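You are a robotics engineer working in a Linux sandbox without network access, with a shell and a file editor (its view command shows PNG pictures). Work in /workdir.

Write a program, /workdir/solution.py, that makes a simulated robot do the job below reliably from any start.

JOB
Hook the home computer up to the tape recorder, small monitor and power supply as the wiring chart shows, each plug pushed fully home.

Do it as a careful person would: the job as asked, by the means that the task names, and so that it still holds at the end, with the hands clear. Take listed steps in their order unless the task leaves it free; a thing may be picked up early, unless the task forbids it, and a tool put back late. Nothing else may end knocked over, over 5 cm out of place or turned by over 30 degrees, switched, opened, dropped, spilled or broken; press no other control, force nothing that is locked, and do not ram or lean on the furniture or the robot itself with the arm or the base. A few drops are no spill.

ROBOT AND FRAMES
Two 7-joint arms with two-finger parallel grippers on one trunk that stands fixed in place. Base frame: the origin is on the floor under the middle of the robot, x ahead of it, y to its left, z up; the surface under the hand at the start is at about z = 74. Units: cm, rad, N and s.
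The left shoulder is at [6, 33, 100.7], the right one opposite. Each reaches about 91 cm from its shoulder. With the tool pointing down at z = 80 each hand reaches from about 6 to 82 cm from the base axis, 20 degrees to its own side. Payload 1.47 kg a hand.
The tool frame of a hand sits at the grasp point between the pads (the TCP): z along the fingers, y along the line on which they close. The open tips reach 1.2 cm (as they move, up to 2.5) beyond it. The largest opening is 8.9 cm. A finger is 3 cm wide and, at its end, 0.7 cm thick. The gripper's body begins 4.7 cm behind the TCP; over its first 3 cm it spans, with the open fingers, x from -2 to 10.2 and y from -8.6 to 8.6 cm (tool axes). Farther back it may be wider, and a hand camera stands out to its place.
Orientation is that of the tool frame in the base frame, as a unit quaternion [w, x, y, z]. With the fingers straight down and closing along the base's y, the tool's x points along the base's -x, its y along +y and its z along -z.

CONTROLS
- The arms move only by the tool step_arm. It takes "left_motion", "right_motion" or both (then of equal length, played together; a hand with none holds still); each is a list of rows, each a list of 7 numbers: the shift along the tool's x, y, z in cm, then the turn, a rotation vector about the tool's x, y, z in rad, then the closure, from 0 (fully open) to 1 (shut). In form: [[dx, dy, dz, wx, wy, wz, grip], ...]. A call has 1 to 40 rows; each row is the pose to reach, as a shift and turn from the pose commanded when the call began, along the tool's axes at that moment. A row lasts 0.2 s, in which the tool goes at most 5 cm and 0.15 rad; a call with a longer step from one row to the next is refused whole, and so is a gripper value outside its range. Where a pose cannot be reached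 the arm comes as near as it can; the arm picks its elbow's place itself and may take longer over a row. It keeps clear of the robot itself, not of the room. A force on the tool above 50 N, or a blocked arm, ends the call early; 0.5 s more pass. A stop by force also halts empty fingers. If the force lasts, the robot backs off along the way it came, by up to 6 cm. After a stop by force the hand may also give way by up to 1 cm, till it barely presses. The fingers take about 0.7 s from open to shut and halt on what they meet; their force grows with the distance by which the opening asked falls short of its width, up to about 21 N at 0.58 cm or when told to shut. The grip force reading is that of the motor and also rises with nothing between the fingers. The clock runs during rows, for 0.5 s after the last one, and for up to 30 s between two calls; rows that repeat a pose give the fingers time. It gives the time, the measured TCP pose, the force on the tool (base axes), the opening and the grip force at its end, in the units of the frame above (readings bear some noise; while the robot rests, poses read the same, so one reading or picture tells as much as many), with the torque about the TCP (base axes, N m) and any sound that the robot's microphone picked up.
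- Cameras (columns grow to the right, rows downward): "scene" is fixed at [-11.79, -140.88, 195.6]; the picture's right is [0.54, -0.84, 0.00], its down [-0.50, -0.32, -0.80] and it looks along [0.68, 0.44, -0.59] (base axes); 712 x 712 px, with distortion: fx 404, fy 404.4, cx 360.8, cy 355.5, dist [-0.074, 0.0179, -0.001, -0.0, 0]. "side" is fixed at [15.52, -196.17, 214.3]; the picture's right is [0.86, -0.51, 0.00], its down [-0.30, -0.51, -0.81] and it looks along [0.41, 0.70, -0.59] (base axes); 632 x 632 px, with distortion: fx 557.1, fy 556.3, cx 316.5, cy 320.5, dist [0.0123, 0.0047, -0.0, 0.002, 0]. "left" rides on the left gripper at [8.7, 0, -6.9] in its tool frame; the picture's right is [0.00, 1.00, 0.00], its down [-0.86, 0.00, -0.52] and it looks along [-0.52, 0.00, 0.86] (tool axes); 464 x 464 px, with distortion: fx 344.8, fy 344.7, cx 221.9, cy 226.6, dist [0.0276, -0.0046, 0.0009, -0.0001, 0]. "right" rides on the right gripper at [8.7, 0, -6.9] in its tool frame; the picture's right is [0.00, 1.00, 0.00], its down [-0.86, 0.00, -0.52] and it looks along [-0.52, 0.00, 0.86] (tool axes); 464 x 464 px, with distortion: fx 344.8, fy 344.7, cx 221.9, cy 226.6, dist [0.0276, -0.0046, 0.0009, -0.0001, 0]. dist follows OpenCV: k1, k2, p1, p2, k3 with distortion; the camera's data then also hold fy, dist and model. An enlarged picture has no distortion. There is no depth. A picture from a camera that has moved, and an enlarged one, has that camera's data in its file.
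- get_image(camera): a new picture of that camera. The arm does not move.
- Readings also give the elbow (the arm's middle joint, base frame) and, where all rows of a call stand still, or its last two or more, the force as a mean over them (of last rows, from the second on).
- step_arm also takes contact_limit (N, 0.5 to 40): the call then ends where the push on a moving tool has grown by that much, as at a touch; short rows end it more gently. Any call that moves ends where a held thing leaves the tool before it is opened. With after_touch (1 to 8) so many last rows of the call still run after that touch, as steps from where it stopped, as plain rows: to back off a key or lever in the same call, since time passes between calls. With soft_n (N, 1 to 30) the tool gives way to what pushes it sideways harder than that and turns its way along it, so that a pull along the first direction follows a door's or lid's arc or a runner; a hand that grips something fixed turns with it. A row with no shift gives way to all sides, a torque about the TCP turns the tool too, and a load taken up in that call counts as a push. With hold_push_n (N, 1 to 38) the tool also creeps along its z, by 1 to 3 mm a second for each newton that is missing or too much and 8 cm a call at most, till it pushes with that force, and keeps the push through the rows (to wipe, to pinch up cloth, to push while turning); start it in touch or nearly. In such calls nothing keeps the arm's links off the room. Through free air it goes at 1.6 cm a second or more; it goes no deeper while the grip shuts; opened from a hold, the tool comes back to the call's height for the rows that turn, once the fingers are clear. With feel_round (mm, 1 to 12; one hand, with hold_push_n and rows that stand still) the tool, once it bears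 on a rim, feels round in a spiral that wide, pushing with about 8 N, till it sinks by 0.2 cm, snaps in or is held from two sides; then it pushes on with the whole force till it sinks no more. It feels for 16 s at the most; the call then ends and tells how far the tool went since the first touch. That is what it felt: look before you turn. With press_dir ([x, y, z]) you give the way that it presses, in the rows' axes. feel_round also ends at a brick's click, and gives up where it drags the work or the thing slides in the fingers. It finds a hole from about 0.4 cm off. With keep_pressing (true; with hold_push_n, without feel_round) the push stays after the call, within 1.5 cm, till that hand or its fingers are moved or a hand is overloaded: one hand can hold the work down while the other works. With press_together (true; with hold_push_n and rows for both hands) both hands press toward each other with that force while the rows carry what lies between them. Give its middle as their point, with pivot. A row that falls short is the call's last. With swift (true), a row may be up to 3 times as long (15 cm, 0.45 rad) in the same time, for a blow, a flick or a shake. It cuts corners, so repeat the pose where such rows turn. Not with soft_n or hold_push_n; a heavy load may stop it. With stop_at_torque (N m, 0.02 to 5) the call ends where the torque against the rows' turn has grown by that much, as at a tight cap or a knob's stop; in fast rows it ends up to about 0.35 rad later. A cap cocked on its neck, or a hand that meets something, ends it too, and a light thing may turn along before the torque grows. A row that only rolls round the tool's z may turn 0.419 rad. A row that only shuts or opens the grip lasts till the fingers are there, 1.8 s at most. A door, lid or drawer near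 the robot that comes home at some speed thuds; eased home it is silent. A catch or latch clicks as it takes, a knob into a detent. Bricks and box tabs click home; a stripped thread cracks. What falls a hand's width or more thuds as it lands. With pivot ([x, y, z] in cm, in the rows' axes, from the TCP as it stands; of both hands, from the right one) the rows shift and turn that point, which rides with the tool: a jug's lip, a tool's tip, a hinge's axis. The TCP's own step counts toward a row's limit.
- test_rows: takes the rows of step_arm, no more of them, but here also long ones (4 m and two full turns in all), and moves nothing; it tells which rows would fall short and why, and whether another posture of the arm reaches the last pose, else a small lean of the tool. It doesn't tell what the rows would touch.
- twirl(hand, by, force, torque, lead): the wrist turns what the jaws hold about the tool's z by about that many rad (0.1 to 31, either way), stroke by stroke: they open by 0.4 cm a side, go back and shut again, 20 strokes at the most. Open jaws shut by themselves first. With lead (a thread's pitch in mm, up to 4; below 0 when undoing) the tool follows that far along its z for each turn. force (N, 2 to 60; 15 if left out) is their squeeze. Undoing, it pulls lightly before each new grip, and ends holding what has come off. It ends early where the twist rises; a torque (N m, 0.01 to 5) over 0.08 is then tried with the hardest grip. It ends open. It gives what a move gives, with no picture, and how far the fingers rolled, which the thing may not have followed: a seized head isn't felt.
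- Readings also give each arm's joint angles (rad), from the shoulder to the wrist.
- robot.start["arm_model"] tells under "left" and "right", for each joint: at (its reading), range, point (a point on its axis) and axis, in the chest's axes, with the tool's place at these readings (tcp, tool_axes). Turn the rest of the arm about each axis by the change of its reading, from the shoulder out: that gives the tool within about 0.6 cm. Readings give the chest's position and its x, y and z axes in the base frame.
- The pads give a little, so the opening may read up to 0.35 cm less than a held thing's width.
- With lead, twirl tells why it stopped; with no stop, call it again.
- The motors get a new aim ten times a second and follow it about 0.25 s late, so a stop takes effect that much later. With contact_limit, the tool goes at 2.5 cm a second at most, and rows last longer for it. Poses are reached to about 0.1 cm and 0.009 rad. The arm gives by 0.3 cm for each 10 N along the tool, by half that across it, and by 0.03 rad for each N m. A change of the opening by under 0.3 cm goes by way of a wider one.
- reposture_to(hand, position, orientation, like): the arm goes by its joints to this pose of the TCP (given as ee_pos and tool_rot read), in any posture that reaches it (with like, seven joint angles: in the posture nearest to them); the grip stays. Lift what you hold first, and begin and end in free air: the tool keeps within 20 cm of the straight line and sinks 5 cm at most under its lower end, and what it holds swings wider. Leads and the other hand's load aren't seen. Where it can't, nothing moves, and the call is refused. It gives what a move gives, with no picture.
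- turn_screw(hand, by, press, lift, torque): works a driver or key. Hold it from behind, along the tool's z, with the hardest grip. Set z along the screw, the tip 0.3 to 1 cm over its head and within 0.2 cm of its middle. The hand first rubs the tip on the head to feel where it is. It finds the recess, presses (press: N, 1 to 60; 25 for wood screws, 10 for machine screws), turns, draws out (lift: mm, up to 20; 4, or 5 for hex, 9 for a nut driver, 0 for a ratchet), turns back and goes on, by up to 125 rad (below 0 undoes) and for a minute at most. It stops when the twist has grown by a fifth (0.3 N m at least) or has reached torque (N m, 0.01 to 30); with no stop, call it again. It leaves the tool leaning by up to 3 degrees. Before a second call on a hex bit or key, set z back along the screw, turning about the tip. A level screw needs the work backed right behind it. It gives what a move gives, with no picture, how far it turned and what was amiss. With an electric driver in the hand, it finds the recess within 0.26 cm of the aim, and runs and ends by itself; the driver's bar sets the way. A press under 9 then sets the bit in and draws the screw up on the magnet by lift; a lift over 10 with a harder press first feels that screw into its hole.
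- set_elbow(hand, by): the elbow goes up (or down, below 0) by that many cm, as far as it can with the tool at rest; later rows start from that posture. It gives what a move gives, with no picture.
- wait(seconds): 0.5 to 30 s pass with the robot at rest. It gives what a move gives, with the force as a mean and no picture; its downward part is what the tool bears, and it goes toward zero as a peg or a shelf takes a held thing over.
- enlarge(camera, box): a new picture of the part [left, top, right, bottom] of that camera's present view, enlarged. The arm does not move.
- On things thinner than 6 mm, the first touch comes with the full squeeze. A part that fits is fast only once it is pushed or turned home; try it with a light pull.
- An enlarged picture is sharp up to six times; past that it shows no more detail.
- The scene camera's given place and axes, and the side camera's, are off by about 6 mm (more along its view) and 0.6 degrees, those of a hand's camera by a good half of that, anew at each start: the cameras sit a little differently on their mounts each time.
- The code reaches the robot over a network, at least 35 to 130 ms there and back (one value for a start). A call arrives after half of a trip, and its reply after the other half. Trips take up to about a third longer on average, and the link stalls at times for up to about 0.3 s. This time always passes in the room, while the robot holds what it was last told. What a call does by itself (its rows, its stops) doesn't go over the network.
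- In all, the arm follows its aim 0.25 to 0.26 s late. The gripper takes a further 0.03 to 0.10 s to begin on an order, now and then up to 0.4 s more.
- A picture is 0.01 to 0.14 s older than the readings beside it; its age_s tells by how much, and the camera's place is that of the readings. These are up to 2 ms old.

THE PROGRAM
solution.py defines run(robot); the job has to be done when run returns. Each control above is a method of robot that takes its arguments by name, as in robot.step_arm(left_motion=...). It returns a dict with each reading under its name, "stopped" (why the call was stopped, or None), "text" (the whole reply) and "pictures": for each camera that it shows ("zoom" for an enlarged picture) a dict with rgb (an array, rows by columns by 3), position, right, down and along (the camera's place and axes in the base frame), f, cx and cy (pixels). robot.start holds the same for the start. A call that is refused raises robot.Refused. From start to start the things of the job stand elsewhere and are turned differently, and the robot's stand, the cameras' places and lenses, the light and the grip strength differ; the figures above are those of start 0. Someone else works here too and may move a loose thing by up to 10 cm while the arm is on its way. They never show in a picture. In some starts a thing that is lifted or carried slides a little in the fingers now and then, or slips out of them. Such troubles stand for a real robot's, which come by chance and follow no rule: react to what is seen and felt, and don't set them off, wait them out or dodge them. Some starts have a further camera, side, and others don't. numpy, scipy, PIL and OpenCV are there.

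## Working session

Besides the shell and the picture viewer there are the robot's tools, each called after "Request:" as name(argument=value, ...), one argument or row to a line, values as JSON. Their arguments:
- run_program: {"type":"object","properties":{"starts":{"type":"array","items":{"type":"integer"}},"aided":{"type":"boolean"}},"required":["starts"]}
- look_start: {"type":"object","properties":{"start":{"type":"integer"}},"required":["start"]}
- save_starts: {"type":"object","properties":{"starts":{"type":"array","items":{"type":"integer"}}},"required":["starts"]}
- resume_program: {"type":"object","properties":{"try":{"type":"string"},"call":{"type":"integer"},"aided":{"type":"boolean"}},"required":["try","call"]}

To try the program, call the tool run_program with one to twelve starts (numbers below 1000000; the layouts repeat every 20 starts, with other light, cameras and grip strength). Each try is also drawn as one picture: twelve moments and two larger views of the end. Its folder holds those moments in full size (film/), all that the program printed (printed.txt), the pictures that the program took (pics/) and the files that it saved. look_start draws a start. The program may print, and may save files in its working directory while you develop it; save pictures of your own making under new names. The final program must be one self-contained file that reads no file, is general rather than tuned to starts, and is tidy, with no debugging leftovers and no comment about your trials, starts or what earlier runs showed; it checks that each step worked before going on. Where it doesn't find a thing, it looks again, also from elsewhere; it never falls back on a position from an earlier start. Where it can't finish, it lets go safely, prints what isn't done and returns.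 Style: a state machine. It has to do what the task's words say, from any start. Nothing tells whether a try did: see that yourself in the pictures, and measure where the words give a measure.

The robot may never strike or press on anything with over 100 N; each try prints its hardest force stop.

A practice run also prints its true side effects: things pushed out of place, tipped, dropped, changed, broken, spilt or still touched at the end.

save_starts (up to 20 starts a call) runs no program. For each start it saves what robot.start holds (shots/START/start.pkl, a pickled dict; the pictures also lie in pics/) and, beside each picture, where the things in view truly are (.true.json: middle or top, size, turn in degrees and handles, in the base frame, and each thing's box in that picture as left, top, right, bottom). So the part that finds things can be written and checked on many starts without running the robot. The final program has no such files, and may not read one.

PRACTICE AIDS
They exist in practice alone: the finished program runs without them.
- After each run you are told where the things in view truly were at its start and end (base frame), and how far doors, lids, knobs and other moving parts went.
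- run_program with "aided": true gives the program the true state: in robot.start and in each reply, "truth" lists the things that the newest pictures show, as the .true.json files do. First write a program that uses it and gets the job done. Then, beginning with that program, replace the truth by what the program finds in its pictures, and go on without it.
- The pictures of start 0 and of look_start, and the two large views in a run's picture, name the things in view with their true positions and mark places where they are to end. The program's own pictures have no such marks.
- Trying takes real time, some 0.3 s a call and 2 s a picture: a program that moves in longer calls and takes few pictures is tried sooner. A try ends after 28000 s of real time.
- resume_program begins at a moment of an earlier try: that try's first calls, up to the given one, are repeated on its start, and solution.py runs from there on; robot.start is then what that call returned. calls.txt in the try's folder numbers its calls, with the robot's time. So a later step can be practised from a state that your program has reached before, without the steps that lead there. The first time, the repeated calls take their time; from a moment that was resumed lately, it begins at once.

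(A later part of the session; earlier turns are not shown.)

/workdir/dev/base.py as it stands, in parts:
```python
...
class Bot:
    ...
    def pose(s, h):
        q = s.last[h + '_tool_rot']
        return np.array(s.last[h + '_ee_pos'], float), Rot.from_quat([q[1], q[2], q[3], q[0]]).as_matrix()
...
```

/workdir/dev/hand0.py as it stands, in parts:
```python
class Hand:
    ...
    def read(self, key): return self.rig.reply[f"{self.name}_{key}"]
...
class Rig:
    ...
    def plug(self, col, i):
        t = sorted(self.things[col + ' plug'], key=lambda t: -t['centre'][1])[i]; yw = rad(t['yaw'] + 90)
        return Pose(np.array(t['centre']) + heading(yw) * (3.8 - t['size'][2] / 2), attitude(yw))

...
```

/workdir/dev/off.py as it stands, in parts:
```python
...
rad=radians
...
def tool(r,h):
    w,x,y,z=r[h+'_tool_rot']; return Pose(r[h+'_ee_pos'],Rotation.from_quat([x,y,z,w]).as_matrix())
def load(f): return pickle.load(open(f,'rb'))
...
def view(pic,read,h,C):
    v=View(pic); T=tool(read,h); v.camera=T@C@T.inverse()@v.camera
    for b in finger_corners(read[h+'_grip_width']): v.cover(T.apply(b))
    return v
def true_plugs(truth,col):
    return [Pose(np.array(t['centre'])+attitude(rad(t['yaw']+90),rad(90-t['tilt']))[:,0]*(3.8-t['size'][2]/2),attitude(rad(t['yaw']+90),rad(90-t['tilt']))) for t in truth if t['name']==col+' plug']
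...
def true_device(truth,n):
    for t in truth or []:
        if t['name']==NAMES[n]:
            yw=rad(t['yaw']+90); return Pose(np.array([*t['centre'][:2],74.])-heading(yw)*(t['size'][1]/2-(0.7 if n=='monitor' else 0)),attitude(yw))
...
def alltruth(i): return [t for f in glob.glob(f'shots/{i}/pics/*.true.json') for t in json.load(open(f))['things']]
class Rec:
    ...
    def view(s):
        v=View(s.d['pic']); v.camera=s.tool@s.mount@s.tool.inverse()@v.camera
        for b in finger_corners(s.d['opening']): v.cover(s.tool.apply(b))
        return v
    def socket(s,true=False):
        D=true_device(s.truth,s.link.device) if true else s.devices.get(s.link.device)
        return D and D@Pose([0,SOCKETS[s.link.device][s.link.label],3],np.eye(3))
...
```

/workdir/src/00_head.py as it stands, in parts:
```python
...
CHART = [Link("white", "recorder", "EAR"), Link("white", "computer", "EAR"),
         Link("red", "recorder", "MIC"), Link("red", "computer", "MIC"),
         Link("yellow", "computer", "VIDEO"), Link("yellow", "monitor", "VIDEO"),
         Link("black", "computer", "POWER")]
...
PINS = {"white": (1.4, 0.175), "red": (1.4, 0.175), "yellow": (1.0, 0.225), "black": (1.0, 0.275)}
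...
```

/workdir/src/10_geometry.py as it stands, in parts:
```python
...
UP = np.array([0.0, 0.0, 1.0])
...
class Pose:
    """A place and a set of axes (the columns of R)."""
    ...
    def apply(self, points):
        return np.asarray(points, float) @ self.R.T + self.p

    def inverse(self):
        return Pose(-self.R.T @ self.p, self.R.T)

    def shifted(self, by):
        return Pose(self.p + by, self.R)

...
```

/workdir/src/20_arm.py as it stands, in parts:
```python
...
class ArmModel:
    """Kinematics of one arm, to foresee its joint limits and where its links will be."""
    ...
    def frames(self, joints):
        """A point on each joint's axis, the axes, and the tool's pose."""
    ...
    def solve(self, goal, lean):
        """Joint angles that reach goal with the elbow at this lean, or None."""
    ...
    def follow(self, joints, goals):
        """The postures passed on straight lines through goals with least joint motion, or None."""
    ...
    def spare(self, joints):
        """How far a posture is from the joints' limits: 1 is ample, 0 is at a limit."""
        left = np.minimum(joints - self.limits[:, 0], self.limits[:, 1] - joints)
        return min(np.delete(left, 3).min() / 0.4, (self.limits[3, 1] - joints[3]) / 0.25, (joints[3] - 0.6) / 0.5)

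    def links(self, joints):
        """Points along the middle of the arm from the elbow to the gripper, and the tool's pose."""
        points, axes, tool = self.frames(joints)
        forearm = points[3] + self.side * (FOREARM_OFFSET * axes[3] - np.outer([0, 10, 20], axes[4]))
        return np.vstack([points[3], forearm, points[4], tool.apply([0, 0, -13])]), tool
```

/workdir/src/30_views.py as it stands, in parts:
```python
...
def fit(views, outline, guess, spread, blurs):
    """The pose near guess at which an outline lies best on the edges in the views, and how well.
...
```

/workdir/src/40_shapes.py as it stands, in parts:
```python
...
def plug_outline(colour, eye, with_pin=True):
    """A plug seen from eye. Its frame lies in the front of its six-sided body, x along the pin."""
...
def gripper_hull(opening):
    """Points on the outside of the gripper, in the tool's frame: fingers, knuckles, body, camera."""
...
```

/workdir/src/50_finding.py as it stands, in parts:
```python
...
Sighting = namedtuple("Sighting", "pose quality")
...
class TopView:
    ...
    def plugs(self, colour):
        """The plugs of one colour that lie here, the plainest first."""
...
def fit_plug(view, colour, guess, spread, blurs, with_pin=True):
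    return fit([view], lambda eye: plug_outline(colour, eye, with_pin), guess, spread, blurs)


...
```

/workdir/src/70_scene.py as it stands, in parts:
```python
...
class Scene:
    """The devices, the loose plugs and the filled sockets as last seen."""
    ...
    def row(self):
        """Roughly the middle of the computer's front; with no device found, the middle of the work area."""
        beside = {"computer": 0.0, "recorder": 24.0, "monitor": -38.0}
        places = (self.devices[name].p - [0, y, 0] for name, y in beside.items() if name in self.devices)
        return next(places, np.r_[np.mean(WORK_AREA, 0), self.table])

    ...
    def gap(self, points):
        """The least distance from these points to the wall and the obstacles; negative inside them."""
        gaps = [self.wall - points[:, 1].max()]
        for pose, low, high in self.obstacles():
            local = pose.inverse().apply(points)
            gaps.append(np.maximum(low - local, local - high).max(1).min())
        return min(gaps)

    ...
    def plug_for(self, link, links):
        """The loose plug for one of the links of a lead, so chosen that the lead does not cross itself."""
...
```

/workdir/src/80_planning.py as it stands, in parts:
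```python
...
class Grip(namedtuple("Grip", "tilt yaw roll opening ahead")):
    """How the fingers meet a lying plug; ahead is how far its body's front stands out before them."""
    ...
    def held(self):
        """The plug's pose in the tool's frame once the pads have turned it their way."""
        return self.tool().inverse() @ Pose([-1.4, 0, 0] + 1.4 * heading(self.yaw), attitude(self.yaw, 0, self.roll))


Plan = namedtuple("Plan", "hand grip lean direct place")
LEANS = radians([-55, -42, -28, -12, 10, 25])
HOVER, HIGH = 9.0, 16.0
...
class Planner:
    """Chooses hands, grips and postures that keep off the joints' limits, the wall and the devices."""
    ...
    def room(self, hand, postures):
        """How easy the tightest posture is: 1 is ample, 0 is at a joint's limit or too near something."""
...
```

View /workdir/view/a.png

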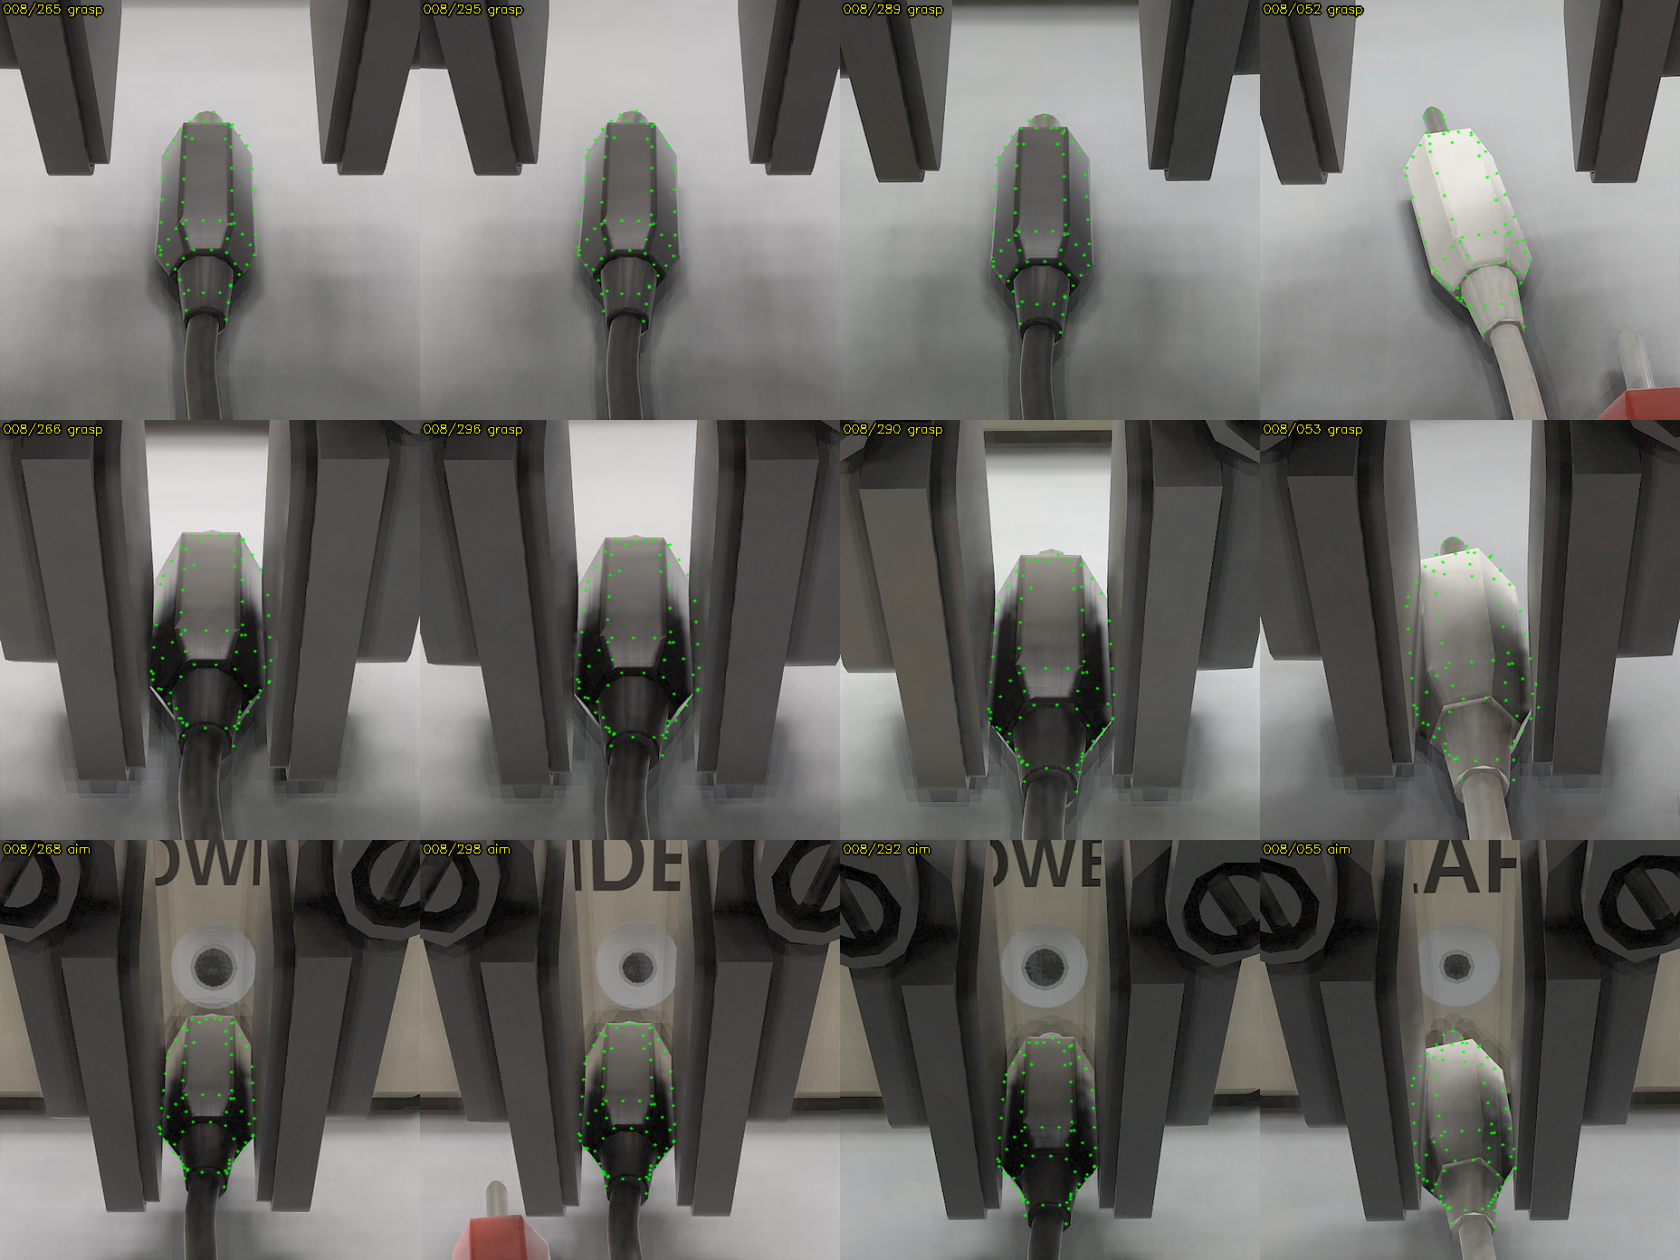

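```bash
cd /workdir && cat > dev/t10.py <<'EOF'
exec(open('dev/off.py').read())
for n in (265,295,289,52,12,118):
    r=Rec('runs/008_start0/v%03d.pkl'%n); v=r.view()
    P=min(true_plugs(r.truth,r.link.colour),key=lambda t:norm(t.p-r.plug.p))
    print(n,r.link.colour,'guess',P.inverse().apply(r.plug.p),'fit',P.inverse().apply(fit_plug(v,r.link.colour,r.plug,[0.2,0.15,0,0.06,0,0],[0.1,0.04,0.02])[0].p))
    for b in (.1,.04,.02):
        out=[]
        for dx in np.arange(-.8,.5,.1):
            Q=P.shifted(P.R[:,0]*dx); out.append(fit([v],lambda e:plug_outline(r.link.colour,e),Q,[0,.04,0,.01,0,0],[b])[1])
        print('   ',b,np.array(out))
EOF
python3 dev/t10.py
```

```text
265 black guess [-0.17 -0.01  0.  ] fit [-0.64  0.04  0.  ]
    0.1 [0.4  0.42 0.44 0.41 0.38 0.38 0.37 0.37 0.38 0.37 0.33 0.3  0.26]
    0.04 [0.33 0.33 0.34 0.32 0.31 0.31 0.33 0.38 0.39 0.33 0.26 0.22 0.19]
    0.02 [0.25 0.26 0.25 0.26 0.27 0.26 0.28 0.33 0.37 0.29 0.22 0.19 0.15]
295 black guess [-0.16 -0.02  0.  ] fit [-0.46  0.01  0.  ]
    0.1 [0.39 0.41 0.44 0.42 0.41 0.41 0.4  0.38 0.38 0.36 0.31 0.27 0.25]
    0.04 [0.33 0.33 0.34 0.33 0.32 0.32 0.35 0.39 0.39 0.33 0.26 0.21 0.18]
    0.02 [0.24 0.25 0.26 0.28 0.28 0.26 0.28 0.35 0.37 0.29 0.22 0.18 0.15]
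289 black guess [-0.01 -0.1   0.  ] fit [ 0.03 -0.07  0.  ]
    0.1 [0.37 0.39 0.42 0.42 0.41 0.41 0.4  0.38 0.38 0.37 0.34 0.3  0.27]
    0.04 [0.3  0.33 0.33 0.32 0.32 0.3  0.31 0.35 0.38 0.35 0.27 0.24 0.22]
    0.02 [0.23 0.26 0.26 0.26 0.27 0.26 0.25 0.29 0.33 0.33 0.24 0.2  0.18]
52 white guess [ 0.   -0.05  0.  ] fit [ 0.07 -0.01  0.  ]
    0.1 [0.25 0.26 0.26 0.22 0.24 0.25 0.27 0.31 0.34 0.35 0.32 0.28 0.24]
    0.04 [0.2  0.23 0.23 0.22 0.2  0.23 0.26 0.29 0.35 0.34 0.25 0.2  0.18]
    0.02 [0.17 0.18 0.19 0.18 0.17 0.17 0.21 0.25 0.29 0.28 0.21 0.16 0.15]
12 white guess [-0.02  0.01  0.  ] fit [0.08 0.03 0.  ]
    0.1 [0.17 0.18 0.19 0.19 0.16 0.18 0.22 0.27 0.32 0.34 0.31 0.27 0.22]
    0.04 [0.17 0.18 0.2  0.2  0.21 0.2  0.19 0.26 0.33 0.34 0.27 0.2  0.16]
    0.02 [0.13 0.14 0.17 0.15 0.19 0.18 0.15 0.21 0.25 0.28 0.19 0.14 0.13]
118 yellow guess [0.   0.01 0.  ] fit [0.06 0.01 0.  ]
    0.1 [0.31 0.33 0.33 0.33 0.35 0.37 0.39 0.42 0.43 0.44 0.42 0.38 0.35]
    0.04 [0.26 0.31 0.31 0.29 0.27 0.29 0.33 0.37 0.41 0.41 0.34 0.28 0.25]
    0.02 [0.21 0.24 0.25 0.23 0.22 0.22 0.28 0.3  0.35 0.36 0.29 0.23 0.2 ]
```

```bash
cd /workdir && awk '/^[A-Z_]+ /{p=($2 ~ /monitor/)} p' runs/008_start0/printed.txt | grep -v 'view v' | sed 's/; the commanded.*//' | cut -c1-170 | head -70
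```

```text
APPROACH yellow/monitor/VIDEO call 413 t 810 rt 1385
   #414 step r 4 p [58.08  6.54 89.93] F [-1.4 -0.4 -0.5] w 2.25/0  
   #415 repo r [ 1.8 -0.8 -1.3  2.3 -1.1  1.2 -1.9] p [ 50.72 -23.2   92.89] F [-0.9  0.6  0.5] w 2.25/0  
   #416 step r 4 p [ 50.65 -23.21  85.94] F [0.  0.6 0.4] w 2.25/0  
   devices 0.0s mon [ 65.64 -28.33  74.  ] -9.5 (err [ 0.28 -0.01  0.  ] 0.5); rec [121.29  36.82  74.  ] 29.9 (err [52.74  2.32  0.  ] 29.9); com [69.51 10.   74.  ] 0.1
   plugs 0.4s yellow [ 52.53 -23.68  74.6 ] -15.3 (err [-0.11 -0.03  0.  ] 0.7) q1.81; [63.55  6.22 74.6 ] -5.4 (err [-0.04 -0.06  0.  ] -0.4) q1.78
GRASP yellow/monitor/VIDEO call 417 t 821 rt 1394
   #418 step r 4 p [ 50.69 -23.14  79.38] F [-0.4  0.1  0.4] w 2.25/0  
   fit_plug [ 52.63 -23.7   74.6 ] -16.2 (err [-0.02 -0.02  0.  ] -0.2) m 0.32 shift [0.1 0.  0. ] share 1.00
   #420 step r 6 p [ 50.88 -23.09  76.82] F [-0.7  0.5  0. ] w 2.25/0  
   #421 step r 2 p [ 50.82 -23.25  76.82] F [-0.6 -0.3 -0.4] w 2.25/0  
   #422 step r 4 p [ 50.84 -23.23  76.91] F [ 0.5 -0.4  1.4] w 1.45/21  
   held [ 52.61 -23.75  74.6 ] -16.2 (err [-0.04  0.03  0.  ] -0.2)
LAY_DOWN yellow/monitor/VIDEO call 422 t 830 rt 1400
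   #423 step r 19 p [ 50.16 -23.14  81.82] F [-0.4  0.1  0. ] w 0.01/16 stopped in row 8 (right hand): the held thing left the tool
   #424 step r 17 p [ 50.18 -23.12  77.91] F [-0.2  0.3  0.8] w 0.01/16 stopped in row 15 (right hand): the force on the tool changed by as much as was asked
   #425 step r 4 p [ 50.1  -23.14  77.93] F [ 1.  -0.4 -0.1] w 2.21/0  
   #426 step r 7 p [ 47.27 -23.26  90.01] F [-0.1 -0.6  0.5] w 2.21/0  
   devices 0.0s mon [ 65.64 -28.33  74.  ] -9.5 (err [ 0.28 -0.01  0.  ] 0.5); rec [121.29  36.82  74.  ] 29.9 (err [52.74  2.32  0.  ] 29.9); com [69.51 10.   74.  ] 0.1
   plugs 0.5s yellow [ 51.66 -24.23  74.6 ] -18.0 (err [-0.07 -0.02  0.  ] 0.0) q1.79; [63.55  6.22 74.6 ] -5.4 (err [-0.03 -0.04  0.  ] 0.6) q1.78
CHOOSE yellow/monitor/VIDEO call 427 t 840 rt 1415
   plan 1.5s ('right', array([14.,  0.,  0.]), (2.2, -0.2), -55, False)
APPROACH yellow/monitor/VIDEO call 427 t 840 rt 1416
   #428 repo r [ 1.8 -0.8 -1.3  2.3 -1.1  1.2 -1.8] p [ 49.92 -23.7   92.85] F [ 0.3  0.1 -0.2] w 2.21/0  
   #429 step r 4 p [ 49.85 -23.57  85.92] F [ 0.4 -0.4 -0.1] w 2.21/0  
   devices 0.0s mon [ 65.64 -28.33  74.  ] -9.5 (err [ 0.28 -0.01  0.  ] 0.5); rec [121.29  36.82  74.  ] 29.9 (err [52.74  2.32  0.  ] 29.9); com [69.51 10.   74.  ] 0.1
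   plugs 0.4s yellow [63.55  6.22 74.6 ] -5.4 (err [-0.03 -0.04  0.  ] 0.6) q1.78; [ 51.67 -24.21  74.6 ] -17.9 (err [-0.06  0.    0.  ] 0.1) q1.77
GRASP yellow/monitor/VIDEO call 430 t 845 rt 1421
   #431 step r 4 p [ 49.69 -23.68  79.41] F [-0.5  0.  -0.2] w 2.21/0  
   fit_plug [ 51.78 -24.26  74.6 ] -18.9 (err [ 0.05 -0.01  0.  ] -0.9) m 0.31 shift [ 0.11 -0.01  0.  ] share 1.00
   #433 step r 6 p [ 50.09 -23.68  76.98] F [-0.4  0.1  1.1] w 2.21/0  
   #434 step r 2 p [ 50.01 -23.61  76.88] F [-0.8  1.4  0. ] w 2.21/0  
   #435 step r 4 p [ 50.01 -23.6   76.88] F [0.1 0.3 0.4] w 1.45/21  
   held [ 51.79 -24.21  74.6 ] -18.7 (err [ 0.05  0.04 -0.  ] -0.7)
LAY_DOWN yellow/monitor/VIDEO call 435 t 853 rt 1430
   #436 step r 20 p [ 56.91 -20.79  77.64] F [ 1.4 -0.3  0.1] w 1.45/21  
   #437 step r 3 p [ 56.93 -20.83  76.85] F [-0.1 -0.3 -0.4] w 1.45/20 stopped in row 3 (right hand): the force on the tool changed by as much as was asked
   #438 step r 4 p [ 56.93 -20.82  76.85] F [0.2 0.6 0.7] w 2.22/0  
   #439 step r 8 p [ 53.98 -20.79  90.09] F [-0.3  1.  -0.3] w 2.22/0  
   devices 0.1s mon [ 65.59 -28.27  74.  ] -9.7 (err [0.23 0.05 0.  ] 0.3); rec [121.29  36.82  74.  ] 29.9 (err [52.74  2.32  0.  ] 29.9); com [69.51 10.   74.  ] 0.1 (e
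   plugs 0.5s yellow [ 58.67 -20.91  74.6 ] -3.6 (err [-0.03 -0.04  0.  ] -0.6) q1.81; [63.55  6.22 74.6 ] -5.4 (err [-0.03  0.01  0.  ] 2.6) q1.78
CHOOSE yellow/monitor/VIDEO call 440 t 866 rt 1454
   plan 1.6s ('right', array([14.,  0.,  0.]), (2.2, -0.2), -55, False)
APPROACH yellow/monitor/VIDEO call 440 t 866 rt 1456
   #441 repo r [ 2.1 -0.8 -1.5  2.1 -1.1  1.2 -2.1] p [ 56.82 -20.79  92.83] F [-0.2  0.3 -0.8] w 2.22/0  
   #442 step r 4 p [ 56.89 -20.83  85.87] F [-0.5 -0.3 -0.1] w 2.22/0  
   devices 0.0s mon [ 65.67 -28.2   74.  ] -9.5 (err [0.3  0.13 0.  ] 0.5); rec [121.29  36.82  74.  ] 29.9 (err [52.74  2.32  0.  ] 29.9); com [69.51 10.   74.  ] 0.1 (e
   plugs 0.5s yellow [ 58.66 -20.91  74.6 ] -3.1 (err [-0.04 -0.04  0.  ] -0.1) q1.84; [63.55  6.22 74.6 ] -5.4 (err [-0.03  0.01  0.  ] 2.6) q1.78
GRASP yellow/monitor/VIDEO call 443 t 871 rt 1461
   #444 step r 4 p [ 56.79 -20.74  79.41] F [0.2 0.4 0.5] w 2.22/0  
   fit_plug [ 58.76 -20.91  74.6 ] -2.9 (err [ 0.06 -0.03  0.  ] 0.1) m 0.32 shift [0.1  0.01 0.  ] share 1.00
   #446 step r 6 p [ 56.93 -20.82  76.84] F [ 0.3  0.1 -0.5] w 2.22/0  
   #447 step r 4 p [ 56.92 -20.81  76.85] F [ 0.5 -0.4  0.4] w 1.44/21  
   held [ 58.76 -20.9   74.6 ] -2.7 (err [0.06 0.08 0.  ] 0.3)
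LAY_DOWN yellow/monitor/VIDEO call 447 t 878 rt 1469
   #448 step r 13 p [ 56.8  -20.74  77.59] F [ 0.5  0.7 -0.1] w 1.44/22  
   #449 step r 3 p [ 56.92 -20.67  76.91] F [-0.3  0.   0. ] w 1.44/21  
   #450 step r 4 p [ 56.91 -20.67  76.9 ] F [0.4 0.  0.2] w 2.24/0  
   #451 step r 8 p [ 53.9  -20.74  90.  ] F [0.  0.2 0.8] w 2.24/0  
   devices 0.1s mon [ 65.59 -28.27  74.  ] -9.7 (err [0.23 0.05 0.  ] 0.3); rec [121.29  36.82  74.  ] 29.9 (err [52.74  2.32  0.  ] 29.9); com [69.51 10.   74.  ] 0.1 (e
   plugs 0.4s yellow [ 58.61 -20.8   74.6 ] -3.7 (err [-0.08 -0.03  0.  ] -0.7) q1.80; [63.55  6.22 74.6 ] -5.4 (err [-0.05  0.15  0.  ] 4.6) q1.78
CHOOSE yellow/monitor/VIDEO call 452 t 888 rt 1490
   plan 1.6s ('right', array([14.,  0.,  0.]), (2.2, -0.2), -55, False)
APPROACH yellow/monitor/VIDEO call 452 t 888 rt 1492
   #453 repo r [ 2.1 -0.8 -1.5  2.1 -1.1  1.2 -2.1] p [ 56.77 -20.64  92.87] F [-0.5 -0.1  0.2] w 2.24/0  
   #454 step r 4 p [ 56.76 -20.76  85.83] F [ 0.4 -0.4  0.1] w 2.24/0  
   devices 0.0s mon [ 65.65 -28.17  74.  ] -9.4 (err [0.26 0.16 0.  ] 0.6); rec [121.29  36.82  74.  ] 29.9 (err [52.74  2.32  0.  ] 29.9); com [69.51 10.   74.  ] 0.1 (e
   plugs 0.6s yellow [ 58.58 -20.8   74.6 ] -3.2 (err [-0.12 -0.04  0.  ] -0.2) q1.83; [63.55  6.22 74.6 ] -5.4 (err [-0.05  0.15  0.  ] 4.6) q1.78
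GRASP yellow/monitor/VIDEO call 455 t 893 rt 1497
   #456 step r 4 p [ 56.65 -20.69  79.32] F [-0.2 -0.5 -0.1] w 2.24/0  
```

```bash
cd /workdir && cat dev/plantest.py | head -50; grep -c REFUSED runs/008_start0/printed.txt; grep -B3 -A2 REFUSED runs/008_start0/printed.txt | grep -v 'view v' | cut -c1-140 | head -40
```

```text
import pickle,json,time,numpy as np,cv2
from numpy.linalg import norm
from scipy.spatial.transform import Rotation
FOREARM_OFFSET=8;LINK_RADIUS=6;LOWEST_ELBOW=108
exec(open('src/10_geometry.py').read());exec(open('src/20_arm.py').read())
np.set_printoptions(precision=2,suppress=True,linewidth=200)
rad=np.radians
def grasp(front,yaw,tilt):
    p=np.array(front)-heading(yaw)*(1.5*np.cos(tilt)+2.5*np.sin(tilt)+.3);p[2]+=2.5*np.cos(tilt)+1.5*np.sin(tilt)-.5
    return tool_pose(p,tilt,yaw)
for s in range(20):
    d=pickle.load(open(f'shots/{s}/start.pkl','rb'));seen={}
    for c in d['pictures']:
        for t in json.load(open(f'shots/{s}/pics/000_{c}.true.json'))['things']: seen[(t['name'],tuple(t['centre']))]=t
    g=lambda n:sorted([t for t in seen.values() if t['name']==n],key=lambda t:-t['centre'][1])
    dev={}
    for n,c,dp in(('tape recorder',[79.3,34.5],10.75),('home computer',[79.8,10],10.25),('small monitor',[78.8,-28.5],11.2)):
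        t=g(n);c,yw=(t[0]['centre'][:2],rad(t[0]['yaw']+90)) if t else (c if s!=15 else [c[0]-10,c[1]+10],0)
        dev[n]=(np.array([*c,77.])-heading(yw)*dp,yw)
    wall=50.3+5*round((dev['tape recorder'][0][1]-34.5)/5)
    arms={h:ArmModel(d['arm_model'][h],Pose(d['chest position'],np.eye(3))) for h in('left','right')}
    out=[];t0=time.time()
    for col,i,n,off in [('white',0,'tape recorder',-3),('white',1,'home computer',10.5),('red',0,'tape recorder',3),('red',1,'home computer',3.5),('yellow',0,'home computer',-3.5),('yellow',1,'small monitor',6.5),('black',0,'home computer',-10.5)]:
        t=g(col+' plug')[i];yw=rad(t['yaw']+90);tilt=rad(22 if 'mon' in n else 14)
        G=grasp(np.array(t['centre'])+heading(yw)*1.3,yw,tilt);S=grasp(dev[n][0]+heading(dev[n][1]+np.pi/2)*off,dev[n][1],tilt)
        o=''
        for h,a in arms.items():
            best=(-9,0,0)
            for ln in (-55,-40,-25,-10,10,25,40):
                sg=1 if h=='left' else -1
                q=a.solve(G.shifted([0,0,8]),rad(ln),[-.9*sg*np.sign(-ln)*sg*sg,-.6,.9*sg*np.sign(-ln),2.3,.6*sg*np.sign(-ln),.8,2.8*sg*np.sign(-ln)])
                if q is None: continue
                r=a.room(a.follow(q,[G,S.shifted([-3,0,0]),S.shifted([1.5,0,0]),S.shifted([-4,0,8])]),wall)
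                if r>best[0]:best=(r,ln,q[6])
            o+=f'{h[0]}{best[0]:.1f}/{best[1]}/{"+" if best[2]>0 else "-"} ' if best[0]>-1 else ''
        out.append(f'{o:26s}')
    print(s,'|'.join(out),'%.1f'%(time.time()-t0))
1
   plugs 1.3s yellow [ 52.55 -23.63  74.6 ] -12.7 (err [-0.11 -0.06  0.  ] -0.7) q1.81; [59.16  6.67 74.6 ] -15.2 (err [-0.2  -0.08  0.  ] -
TOUCH_TABLE None call 12 t 32 rt 50
   #13 step r 4 p [ 45.59 -24.98 100.02] F [-0.1 -0.1 -0.5] w 0.00/17  
   REFUSED reposture_to it found no way there; nothing moved
   #15 repo r [-2.1 -0.8  2.5  1.2  0.4  1.1 -2.7] p [64.11  6.1  92.79] F [ 0.7 -0.1  0.9] w 0.00/17  
   #16 step r 5 p [63.93  6.18 78.1 ] F [0.6 0.3 0.2] w 0.00/17  
```

```bash
cd /workdir && cat > dev/pl.py <<'EOF'
exec(open('dev/off.py').read())
class H:
    def __init__(s,name,st):
        s.name=name; s.side=1 if name=='left' else -1
        s.arm=ArmModel(st['arm_model'][name],Pose(st['chest position'],np.array(st['chest axes']).T),s.side); s.joints=np.array(st[name+'_joint angles']); s.opening=2.5
def layout(i):
    st=load(f'shots/{i}/start.pkl'); tr=list({(t['name'],tuple(t['centre'])):t for t in alltruth(i)}.values())
    sc=Scene(74.); sup=true_device(tr,'supply')
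    for n,dy in (('computer',21.5),('recorder',46),('monitor',-17)):
        d=true_device(tr,n)
        if d is None and sup is not None: d=Pose(sup.p+[-1,dy,0],np.eye(3))
        if d is not None: sc.devices[n]=d
    for n,dy in (('computer',38),('recorder',62.5)):
        if n not in sc.devices: sc.devices[n]=Pose(sc.devices['monitor'].p+[2,dy,0],np.eye(3))
    sc.seen_wall=50.3+5*round((sc.devices['computer'].p[1]-10)/5)
    for c in PINS: sc.plugs[c]=[Sighting(p,1) for p in true_plugs(tr,c)]
    hands=[H(n,st) for n in ('left','right')]
    return sc,hands,Planner(sc,hands)
EOF
cat > dev/t11.py <<'EOF'
exec(open('dev/pl.py').read())
sc,hands,pl=layout(0); link=CHART[5]; S=sc.socket(link); plug=sc.plug_for(link,CHART[4:6]); h=hands[1]
for tilt in (21,24):
  g=Grip(rad(tilt),0,0,2.5,.25); end=S@g.held().inverse()
  print('hull',sc.gap(end.apply(gripper_hull(1.4))))
  for lean in LEANS:
    q=h.arm.solve(end,lean)
    if q is None: continue
    L=h.arm.links(q)[0]
    print(tilt,round(np.degrees(lean)),'spare %.2f'%h.arm.spare(q),'elbow z %.0f'%L[0,2],np.array([sc.gap(l[None]) for l in L]))
EOF
python3 dev/t11.py
```

```text
hull 0.2499999999999858
21 -55 spare 1.86 elbow z 114 [33.87 30.89 26.9  22.91 13.22  7.21]
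21 -42 spare 1.62 elbow z 118 [34.95 33.1  27.72 22.93 13.35  7.21]
21 -28 spare 1.19 elbow z 121 [36.42 34.25 29.53 24.43 13.76  7.21]
21 -12 spare 0.33 elbow z 124 [38.53 36.04 30.94 25.84 14.85  7.21]
21 10 spare 0.69 elbow z 124 [42.71 39.43 33.83 28.22 17.93  7.21]
21 25 spare -0.01 elbow z 121 [44.27 42.21 35.6  29.   18.47  7.21]
hull 0.2499999999999858
24 -55 spare 1.90 elbow z 114 [34.09 31.16 27.36 23.56 14.05  7.92]
24 -42 spare 1.66 elbow z 118 [35.16 33.34 27.74 23.5  14.07  7.93]
24 -28 spare 1.23 elbow z 121 [36.6  34.46 29.87 24.37 14.33  7.93]
24 -12 spare 0.36 elbow z 124 [38.65 36.21 31.21 26.2  15.21  7.92]
24 10 spare 0.70 elbow z 124 [42.87 39.62 34.26 28.9  18.78  7.93]
24 25 spare 0.08 elbow z 121 [44.72 42.49 36.09 29.69 19.57  7.93]
```

```bash
cd /workdir && cat > dev/ed.py <<'EOF'
def sub(f,a,b):
    import glob
    f=glob.glob('/workdir/src/%s*'%f)[0] if f.isdigit() else f
    s=open(f).read(); assert s.count(a)==1,(f,a,s.count(a)); open(f,'w').write(s.replace(a,b))
def between(f,a,b,new):
    import glob
    f=glob.glob('/workdir/src/%s*'%f)[0] if f.isdigit() else f
    s=open(f).read(); assert s.count(a)==1,(f,a,s.count(a)); i=s.index(a); j=s.index(b,i+1) if b else len(s); open(f,'w').write(s[:i]+new+s[j:])
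EOF
python3 - <<'EOF'
exec(open('dev/ed.py').read())
sub('20','''from the elbow to the gripper, and the tool's pose."""''','''from the elbow to the wrist, and the tool's pose."""''')
sub('20','np.vstack([points[3], forearm, points[4], tool.apply([0, 0, -13])]), tool','np.vstack([points[3], forearm, points[4]]), tool')
EOF
cat > dev/t12.py <<'EOF'
exec(open('dev/pl.py').read())
def best(pl,sc,link,plug,g):
    S=sc.socket(link); start=plug@g.tool(); end=S@g.held().inverse(); out=(-9,'',0)
    path=[end.shifted(-5*S.R[:,0]+2*UP),end.shifted(S.R[:,0]),end.shifted([-4,0,9])]
    for h,lean in itertools.product(pl.hands,LEANS):
        if max(-h.side*(p.p[1]-6) for p in (start,end))>20: continue
        q=h.arm.solve(start.shifted(HIGH*UP),lean)
        if q is None: continue
        r=pl.room(h,h.arm.follow(q,[start,start.shifted(4*UP),*path]))
        if r>out[0]: out=(r,h.name[0],round(np.degrees(lean)))
    return out+(sc.gap(start.apply(gripper_hull(2.5))),sc.gap(end.apply(gripper_hull(1.4))))
for i in range(20):
    sc,hands,pl=layout(i); row=[]
    for k,link in enumerate(CHART):
        links=[l for l in CHART if l.colour==link.colour]; plug=sc.plug_for(link,links)
        rs=[best(pl,sc,link,plug,Grip(rad(t),0,0,2.5,.35)) for t in ((21,) if link.device=='monitor' else (5,14))]
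        row.append('/'.join('%s%.1f'%(r[1],r[0]) for r in rs)+('!%.1f'%rs[0][3] if rs[0][3]<1.5 else '')+('#%.1f'%rs[0][4] if rs[0][4]<.3 else ''))
    print(i,'x%.0f'%sc.devices['computer'].p[0],' '.join('%-11s'%r for r in row))
EOF
python3 dev/t12.py
```

```text
0 x70 l1.0/l1.0   l0.4/l0.4   l1.0/l1.0   l0.2/l0.4   l-0.1/r0.5  r1.0        l0.5/l0.7  
1 x58 l1.0/l1.0   l0.8/l0.9   l0.9/l0.8   r0.6/r0.7   r0.7/r0.8   r1.0        l0.7/l0.8  
2 x50 l1.0/l1.0   r1.0/r1.0   l1.0/l1.0   r1.0/r1.0   r0.9/r1.0   r0.3        l0.4/r0.9  
3 x69 l0.8/l0.9   l0.1/l0.2   l0.9/l1.0   l0.1/l-0.3  l0.1/r0.7   r1.0        l0.5/l0.6  
4 x59 l1.0/l1.0   l0.3/l0.3   l1.0/l1.0!-0.3 l0.6/l0.7   r1.0/r1.0   r1.0        r0.8/r1.0  
5 x70 l1.0/l1.0   l0.6/l0.7   l1.0/l1.0   l0.2/l0.3   l0.0/r0.6   r1.0        l0.6/l0.7  
6 x68 l1.0/l1.0   l0.6/l0.7   l1.0/l1.0   l0.1/l0.1   l0.1/r0.7   r1.0        l0.6/l0.7  
7 x49 l0.6/l0.5   r0.8/r1.0   l1.0/l1.0   r1.0/r1.0   r0.7/r1.0   r0.6        l0.5/l1.0  
8 x49 l0.7/l0.6   r0.8/r1.0   l1.0/l1.0   r0.8/r1.0   r0.9/r1.0   r0.6        r0.5/l1.0  
9 x67 l1.0/l1.0   l0.7/l0.8   l0.7/l0.8   l0.0/l0.1   r0.4/r0.6   r1.0        l0.6/l0.7  Traceback (most recent call last):
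  File "/workdir/dev/t12.py", line 13, in <module>
    sc,hands,pl=layout(i); row=[]
                ~~~~~~^^^
  File "<string>", line 14, in layout
KeyError: 'monitor'
```

```bash
cd /workdir && python3 - <<'EOF'
exec(open('dev/ed.py').read())
sub('dev/pl.py',"    for n,dy in (('computer',38),","    if 'monitor' not in sc.devices: sc.devices['monitor']=Pose(sc.devices['computer'].p+[-2,-38,0],np.eye(3))\n    for n,dy in (('computer',38),")
sub('dev/pl.py',"    for n,dy in (('computer',21.5)","    if sup is None and true_device(tr,'recorder'): sup=true_device(tr,'recorder').shifted([2,-46,0])\n    for n,dy in (('computer',21.5)")
EOF
cat > dev/t13.py <<'EOF'
exec(open('dev/pl.py').read())
sc,hands,pl=layout(3); link=CHART[3]; S=sc.socket(link); plug=sc.plug_for(link,CHART[2:4]); print(plug.p,np.degrees(plug.yaw),S.p, hands[0].arm.limits.T)
for h in hands:
 for tilt in (6,):
  g=Grip(rad(tilt),0,0,2.5,.35)
  for lean in (-75,-65,-55,-42,-28,-12,10,25,40,55):
    o=''
    for P in (plug@g.tool(),S@g.held().inverse()):
        q=h.arm.solve(P,rad(lean))
        o+=' None' if q is None else ' %s sp %.2f ez %.0f'%(q.round(1),h.arm.spare(q),h.arm.links(q)[0][0,2])
    print(h.name[0],lean,o)
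EOF
python3 dev/t13.py
```

```text
[55.45 12.93 74.6 ] 16.0 [69.08 13.46 77.  ] [[-3.05 -2.02 -3.05 -0.05 -3.05 -1.66 -3.05]
 [ 3.05  2.06  3.05  3.16  3.05  3.11  3.05]]
l -75  [-1.5 -1.3  1.7  2.   1.4  1.3  3.1] sp 0.00 ez 107 [-2.  -1.4  1.7  1.5  1.4  1.3  2.8] sp 0.62 ez 106
l -65  [-1.5 -1.2  1.8  2.   1.3  1.1  3.1] sp -0.06 ez 110 [-2.  -1.2  1.9  1.5  1.2  1.2  2.8] sp 0.56 ez 109
l -55  [-1.6 -1.   1.9  2.   1.2  1.   3.1] sp -0.16 ez 114 [-2.1 -1.1  2.   1.5  1.1  1.1  2.9] sp 0.46 ez 111
l -42  [-1.7 -0.9  2.   2.1  1.   0.8 -3.1] sp -0.05 ez 118 [-2.1 -1.   2.2  1.5  0.9  1.   2.9] sp 0.27 ez 114
l -28  [-1.9 -0.7  2.3  2.1  0.7  0.6 -2.9] sp 0.34 ez 122 [-2.3 -0.8  2.5  1.6  0.6  0.9  3.1] sp -0.05 ez 117
l -12  [-2.2 -0.5  2.7  2.1  0.3  0.5 -2.6] sp 0.95 ez 125 [-2.6 -0.7  2.8  1.6  0.3  0.8 -3. ] sp 0.11 ez 119
l 10  [-3.1 -0.5 -2.7  2.1 -0.5  0.6 -2.1] sp -0.14 ez 125 [-3.  -0.7 -2.9  1.6 -0.3  0.8 -2.7] sp 0.04 ez 119
l 25  [ 2.8 -0.6 -2.3  2.1 -0.8  0.7 -1.9] sp 0.68 ez 122 [ 3.  -0.8 -2.5  1.5 -0.6  0.9 -2.5] sp 0.18 ez 118
l 40  [ 2.6 -0.8 -2.1  2.  -1.1  0.9 -1.7] sp 1.20 ez 119 [ 2.8 -1.  -2.2  1.5 -0.9  1.  -2.4] sp 0.63 ez 115
l 55  [ 2.5 -1.  -1.9  2.  -1.3  1.1 -1.6] sp 1.47 ez 114 [ 2.7 -1.1 -2.   1.5 -1.1  1.1 -2.3] sp 0.90 ez 111
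r -75  [-3.1 -1.4 -1.8  1.4 -1.5  1.4 -2. ] sp -0.19 ez 105 None
r -65  [-3.1 -1.3 -1.9  1.4 -1.3  1.3 -2.1] sp -0.12 ez 107 None
r -55  [-3.1 -1.2 -2.1  1.4 -1.2  1.2 -2.1] sp -0.00 ez 110 None
r -42  [-3.  -1.  -2.3  1.4 -1.   1.  -2.2] sp 0.23 ez 112 None
r -28  [-2.8 -0.9 -2.5  1.4 -0.7  0.9 -2.3] sp 0.59 ez 115 None
r -12  [-2.6 -0.8 -2.9  1.5 -0.4  0.8 -2.4] sp 0.49 ez 117 None
r 10  [-2.2 -0.8  2.9  1.5  0.2  0.8 -2.7] sp 0.38 ez 117 None
r 25  [-1.9 -0.9  2.6  1.5  0.5  0.8 -2.9] sp 0.32 ez 115 None
r 40  [-1.8 -1.   2.3  1.4  0.8  1.  -3.1] sp -0.03 ez 113 None
r 55  [-1.7 -1.2  2.1  1.4  1.1  1.1  3.1] sp -0.17 ez 109 None
```

```bash
cd /workdir && python3 - <<'EOF'
exec(open('dev/ed.py').read())
sub('80','LEANS = radians([-55, -42, -28, -12, 10, 25])','LEANS = radians([-65, -55, -42, -28, -12, 10, 25, 40, 55])')
sub('dev/t12.py',"'%s%.1f'%(r[1],r[0])","'%s%d:%.1f'%(r[1],r[2],r[0])")
sub('dev/t12.py',"(5,14)","(6,)")
sub('dev/t12.py',"if r>out[0]","if min(r,.6)>out[0]")
EOF
python3 dev/t12.py
```

```text
0 x70 l-55:0.6    l-55:0.4    l-42:1.0    l-55:0.3    l-55:-0.1   r-55:1.0    l-12:0.6   
1 x58 l-65:0.6    l-65:0.7    l-65:1.0    r10:0.6     r10:0.7     r-65:0.9    l-12:0.7   
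2 x50 l-65:1.0    l-65:0.9    l-65:1.0    l-12:0.7    l-12:0.7    r-65:0.3    l-12:0.5   
3 x69 l-55:0.8    l-65:0.2    l-55:0.9    l10:0.1     l-12:0.1    r-55:1.0    l-12:0.6   
4 x59 l-65:1.0    l-65:0.5    l-65:0.6!-0.3 l-55:0.6    r25:1.0     r-55:1.0    r10:0.9    
5 x70 l-55:0.7    l-42:0.6    l-42:1.0    l-42:0.2    l-12:0.0    r-55:1.0    l-12:0.6   
6 x68 l-55:0.7    l-55:0.6    l-55:0.8    l-65:0.1    r10:0.3     r-55:0.8    l-12:0.6   
7 x49 l-65:0.8    r-12:0.8    l-65:1.0    r-12:0.7    l-12:0.7    r-65:0.7    l-12:0.5   
8 x49 l-65:0.9    r-42:0.7    l-65:1.0    r10:0.7     r10:0.9     r-55:0.6    r-42:0.6   
9 x67 l-55:0.8    l-55:0.7    l-55:0.7    l-12:0.0    r10:0.5     r-55:1.0    l-12:0.6   Traceback (most recent call last):
  File "/workdir/dev/t12.py", line 13, in <module>
    sc,hands,pl=layout(i); row=[]
                ~~~~~~^^^
  File "<string>", line 14, in layout
KeyError: 'computer'
```

```bash
cd /workdir && python3 - <<'EOF'
exec(open('dev/ed.py').read())
between('dev/pl.py',"    if 'monitor' not in sc.devices","    sc.seen_wall","""    c=sc.row()
    if not sc.devices: c=np.array([69.,10,74])
    for n,dy in (('computer',0),('recorder',24.5),('monitor',-38)):
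        if n not in sc.devices: sc.devices[n]=Pose(c+[0,dy,0],np.eye(3))
""")
EOF
cat > dev/t13.py <<'EOF'
exec(open('dev/pl.py').read())
sc,hands,pl=layout(3); link=CHART[3]; S=sc.socket(link); plug=sc.plug_for(link,CHART[2:4])
g=Grip(rad(6),0,0,2.5,.35); start=plug@g.tool(); end=S@g.held().inverse()
path=[end.shifted(-5*S.R[:,0]+2*UP),end.shifted(S.R[:,0]),end.shifted([-4,0,9])]
for h,lean in ((hands[1],-28),(hands[1],10),(hands[0],40),(hands[0],-65)):
    q=h.arm.solve(start.shifted(HIGH*UP),rad(lean)); print(h.name,lean)
    Q=h.arm.follow(q,[start,start.shifted(4*UP),*path])
    for q in (Q or [])[::4]:
        L=h.arm.links(q)[0]; print('  ',q.round(1),'sp %.2f'%h.arm.spare(q),L[0],'gap %.1f'%sc.gap(L),'lean %.0f'%np.degrees(h.arm.lean(h.arm.frames(q)[0])))
EOF
python3 dev/t13.py
```

```text
right -28
right 10
left 40
   [ 2.3 -0.6 -1.7  2.  -0.8  1.2 -1.9] sp 1.79 [ 22.4   42.39 123.71] gap 2.8 lean 40
   [ 2.5 -0.7 -1.9  2.  -1.   1.  -1.8] sp 1.49 [ 25.43  42.33 121.25] gap 2.5 lean 41
   [ 2.5 -0.8 -2.   2.  -1.1  0.9 -1.7] sp 1.30 [ 27.33  41.99 119.44] gap 2.7 lean 41
   [ 2.6 -0.9 -2.   1.8 -1.   1.  -2.1] sp 1.22 [ 29.07  42.2  117.14] gap 2.9 lean 46
   [ 2.7 -1.1 -2.1  1.5 -1.1  1.1 -2.3] sp 0.76 [ 32.84  39.12 112.08] gap 6.3 lean 50
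   [ 2.6 -0.9 -2.   1.6 -1.   1.2 -2.3] sp 1.09 [ 29.63  40.97 116.98] gap 4.5 lean 48
left -65
   [-1.5 -1.   1.5  1.9  1.   1.4 -3.1] sp -0.14 [  8.57   7.7  116.2 ] gap 27.8 lean -65
   [-1.5 -1.1  1.7  2.   1.2  1.2 -3.2] sp -0.27 [  9.28   6.22 113.3 ] gap 25.7 lean -65
   [-1.5 -1.2  1.8  2.   1.3  1.1 -3.2] sp -0.34 [ 10.07   5.56 111.54] gap 23.5 lean -64
   [-1.8 -1.1  1.8  1.8  1.2  1.2 -3.4] sp -0.92 [ 15.9    7.24 111.91] gap 21.8 lean -63
   [-2.1 -1.2  1.9  1.4  1.2  1.2 -3.4] sp -0.95 [ 23.48  10.24 108.69] gap 19.9 lean -64
   [-1.9 -1.1  1.8  1.6  1.1  1.3 -3.4] sp -0.98 [ 19.19   9.3  113.01] gap 27.1 lean -63
```

```bash
cd /workdir && cat > dev/t13.py <<'EOF'
exec(open('dev/pl.py').read())
sc,hands,pl=layout(3); link=CHART[3]; S=sc.socket(link); plug=sc.plug_for(link,CHART[2:4])
g=Grip(rad(6),0,0,2.5,.35); start=plug@g.tool(); end=S@g.held().inverse()
path=[start,start.shifted(4*UP),end.shifted(-5*S.R[:,0]+2*UP),end.shifted(S.R[:,0]),end.shifted([-4,0,9])]
h=hands[1]; q=h.arm.solve(start.shifted(HIGH*UP),rad(-28))
for k in range(1,6):
    Q=h.arm.follow(q,path[:k]); print(k,path[k-1].p,Q and Q[-1])
for x in (0,-3,-5,-8):
    print(x,h.arm.solve(end.shifted([x,0,0]),rad(-28)))
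print(h.arm.frames(q)[0])
EOF
python3 dev/t13.py
```

```text
1 [53.43 12.35 76.72] [-2.82 -0.93 -2.51  1.44 -0.71  0.9  -2.26]
2 [53.43 12.35 80.72] [-2.84 -0.87 -2.48  1.43 -0.67  0.97 -2.28]
3 [61.98 13.7  81.12] [-2.64 -1.17 -2.59  0.78 -0.61  1.23 -2.19]
4 [67.98 13.49 79.12] None
5 [62.98 13.53 88.12] None
0 None
-3 None
-5 [-2.65 -1.18 -2.61  0.81 -0.61  1.19 -2.18]
-8 [-2.71 -1.06 -2.58  1.06 -0.64  1.1  -2.09]
[[  6.01 -33.01 100.69]
 [  6.01 -33.01 100.69]
 [ 24.79 -27.36 122.47]
 [ 26.52 -23.14 119.87]
 [ 47.29   5.   116.7 ]
 [ 47.29   5.   116.7 ]
 [ 51.93  11.92 107.61]]
```

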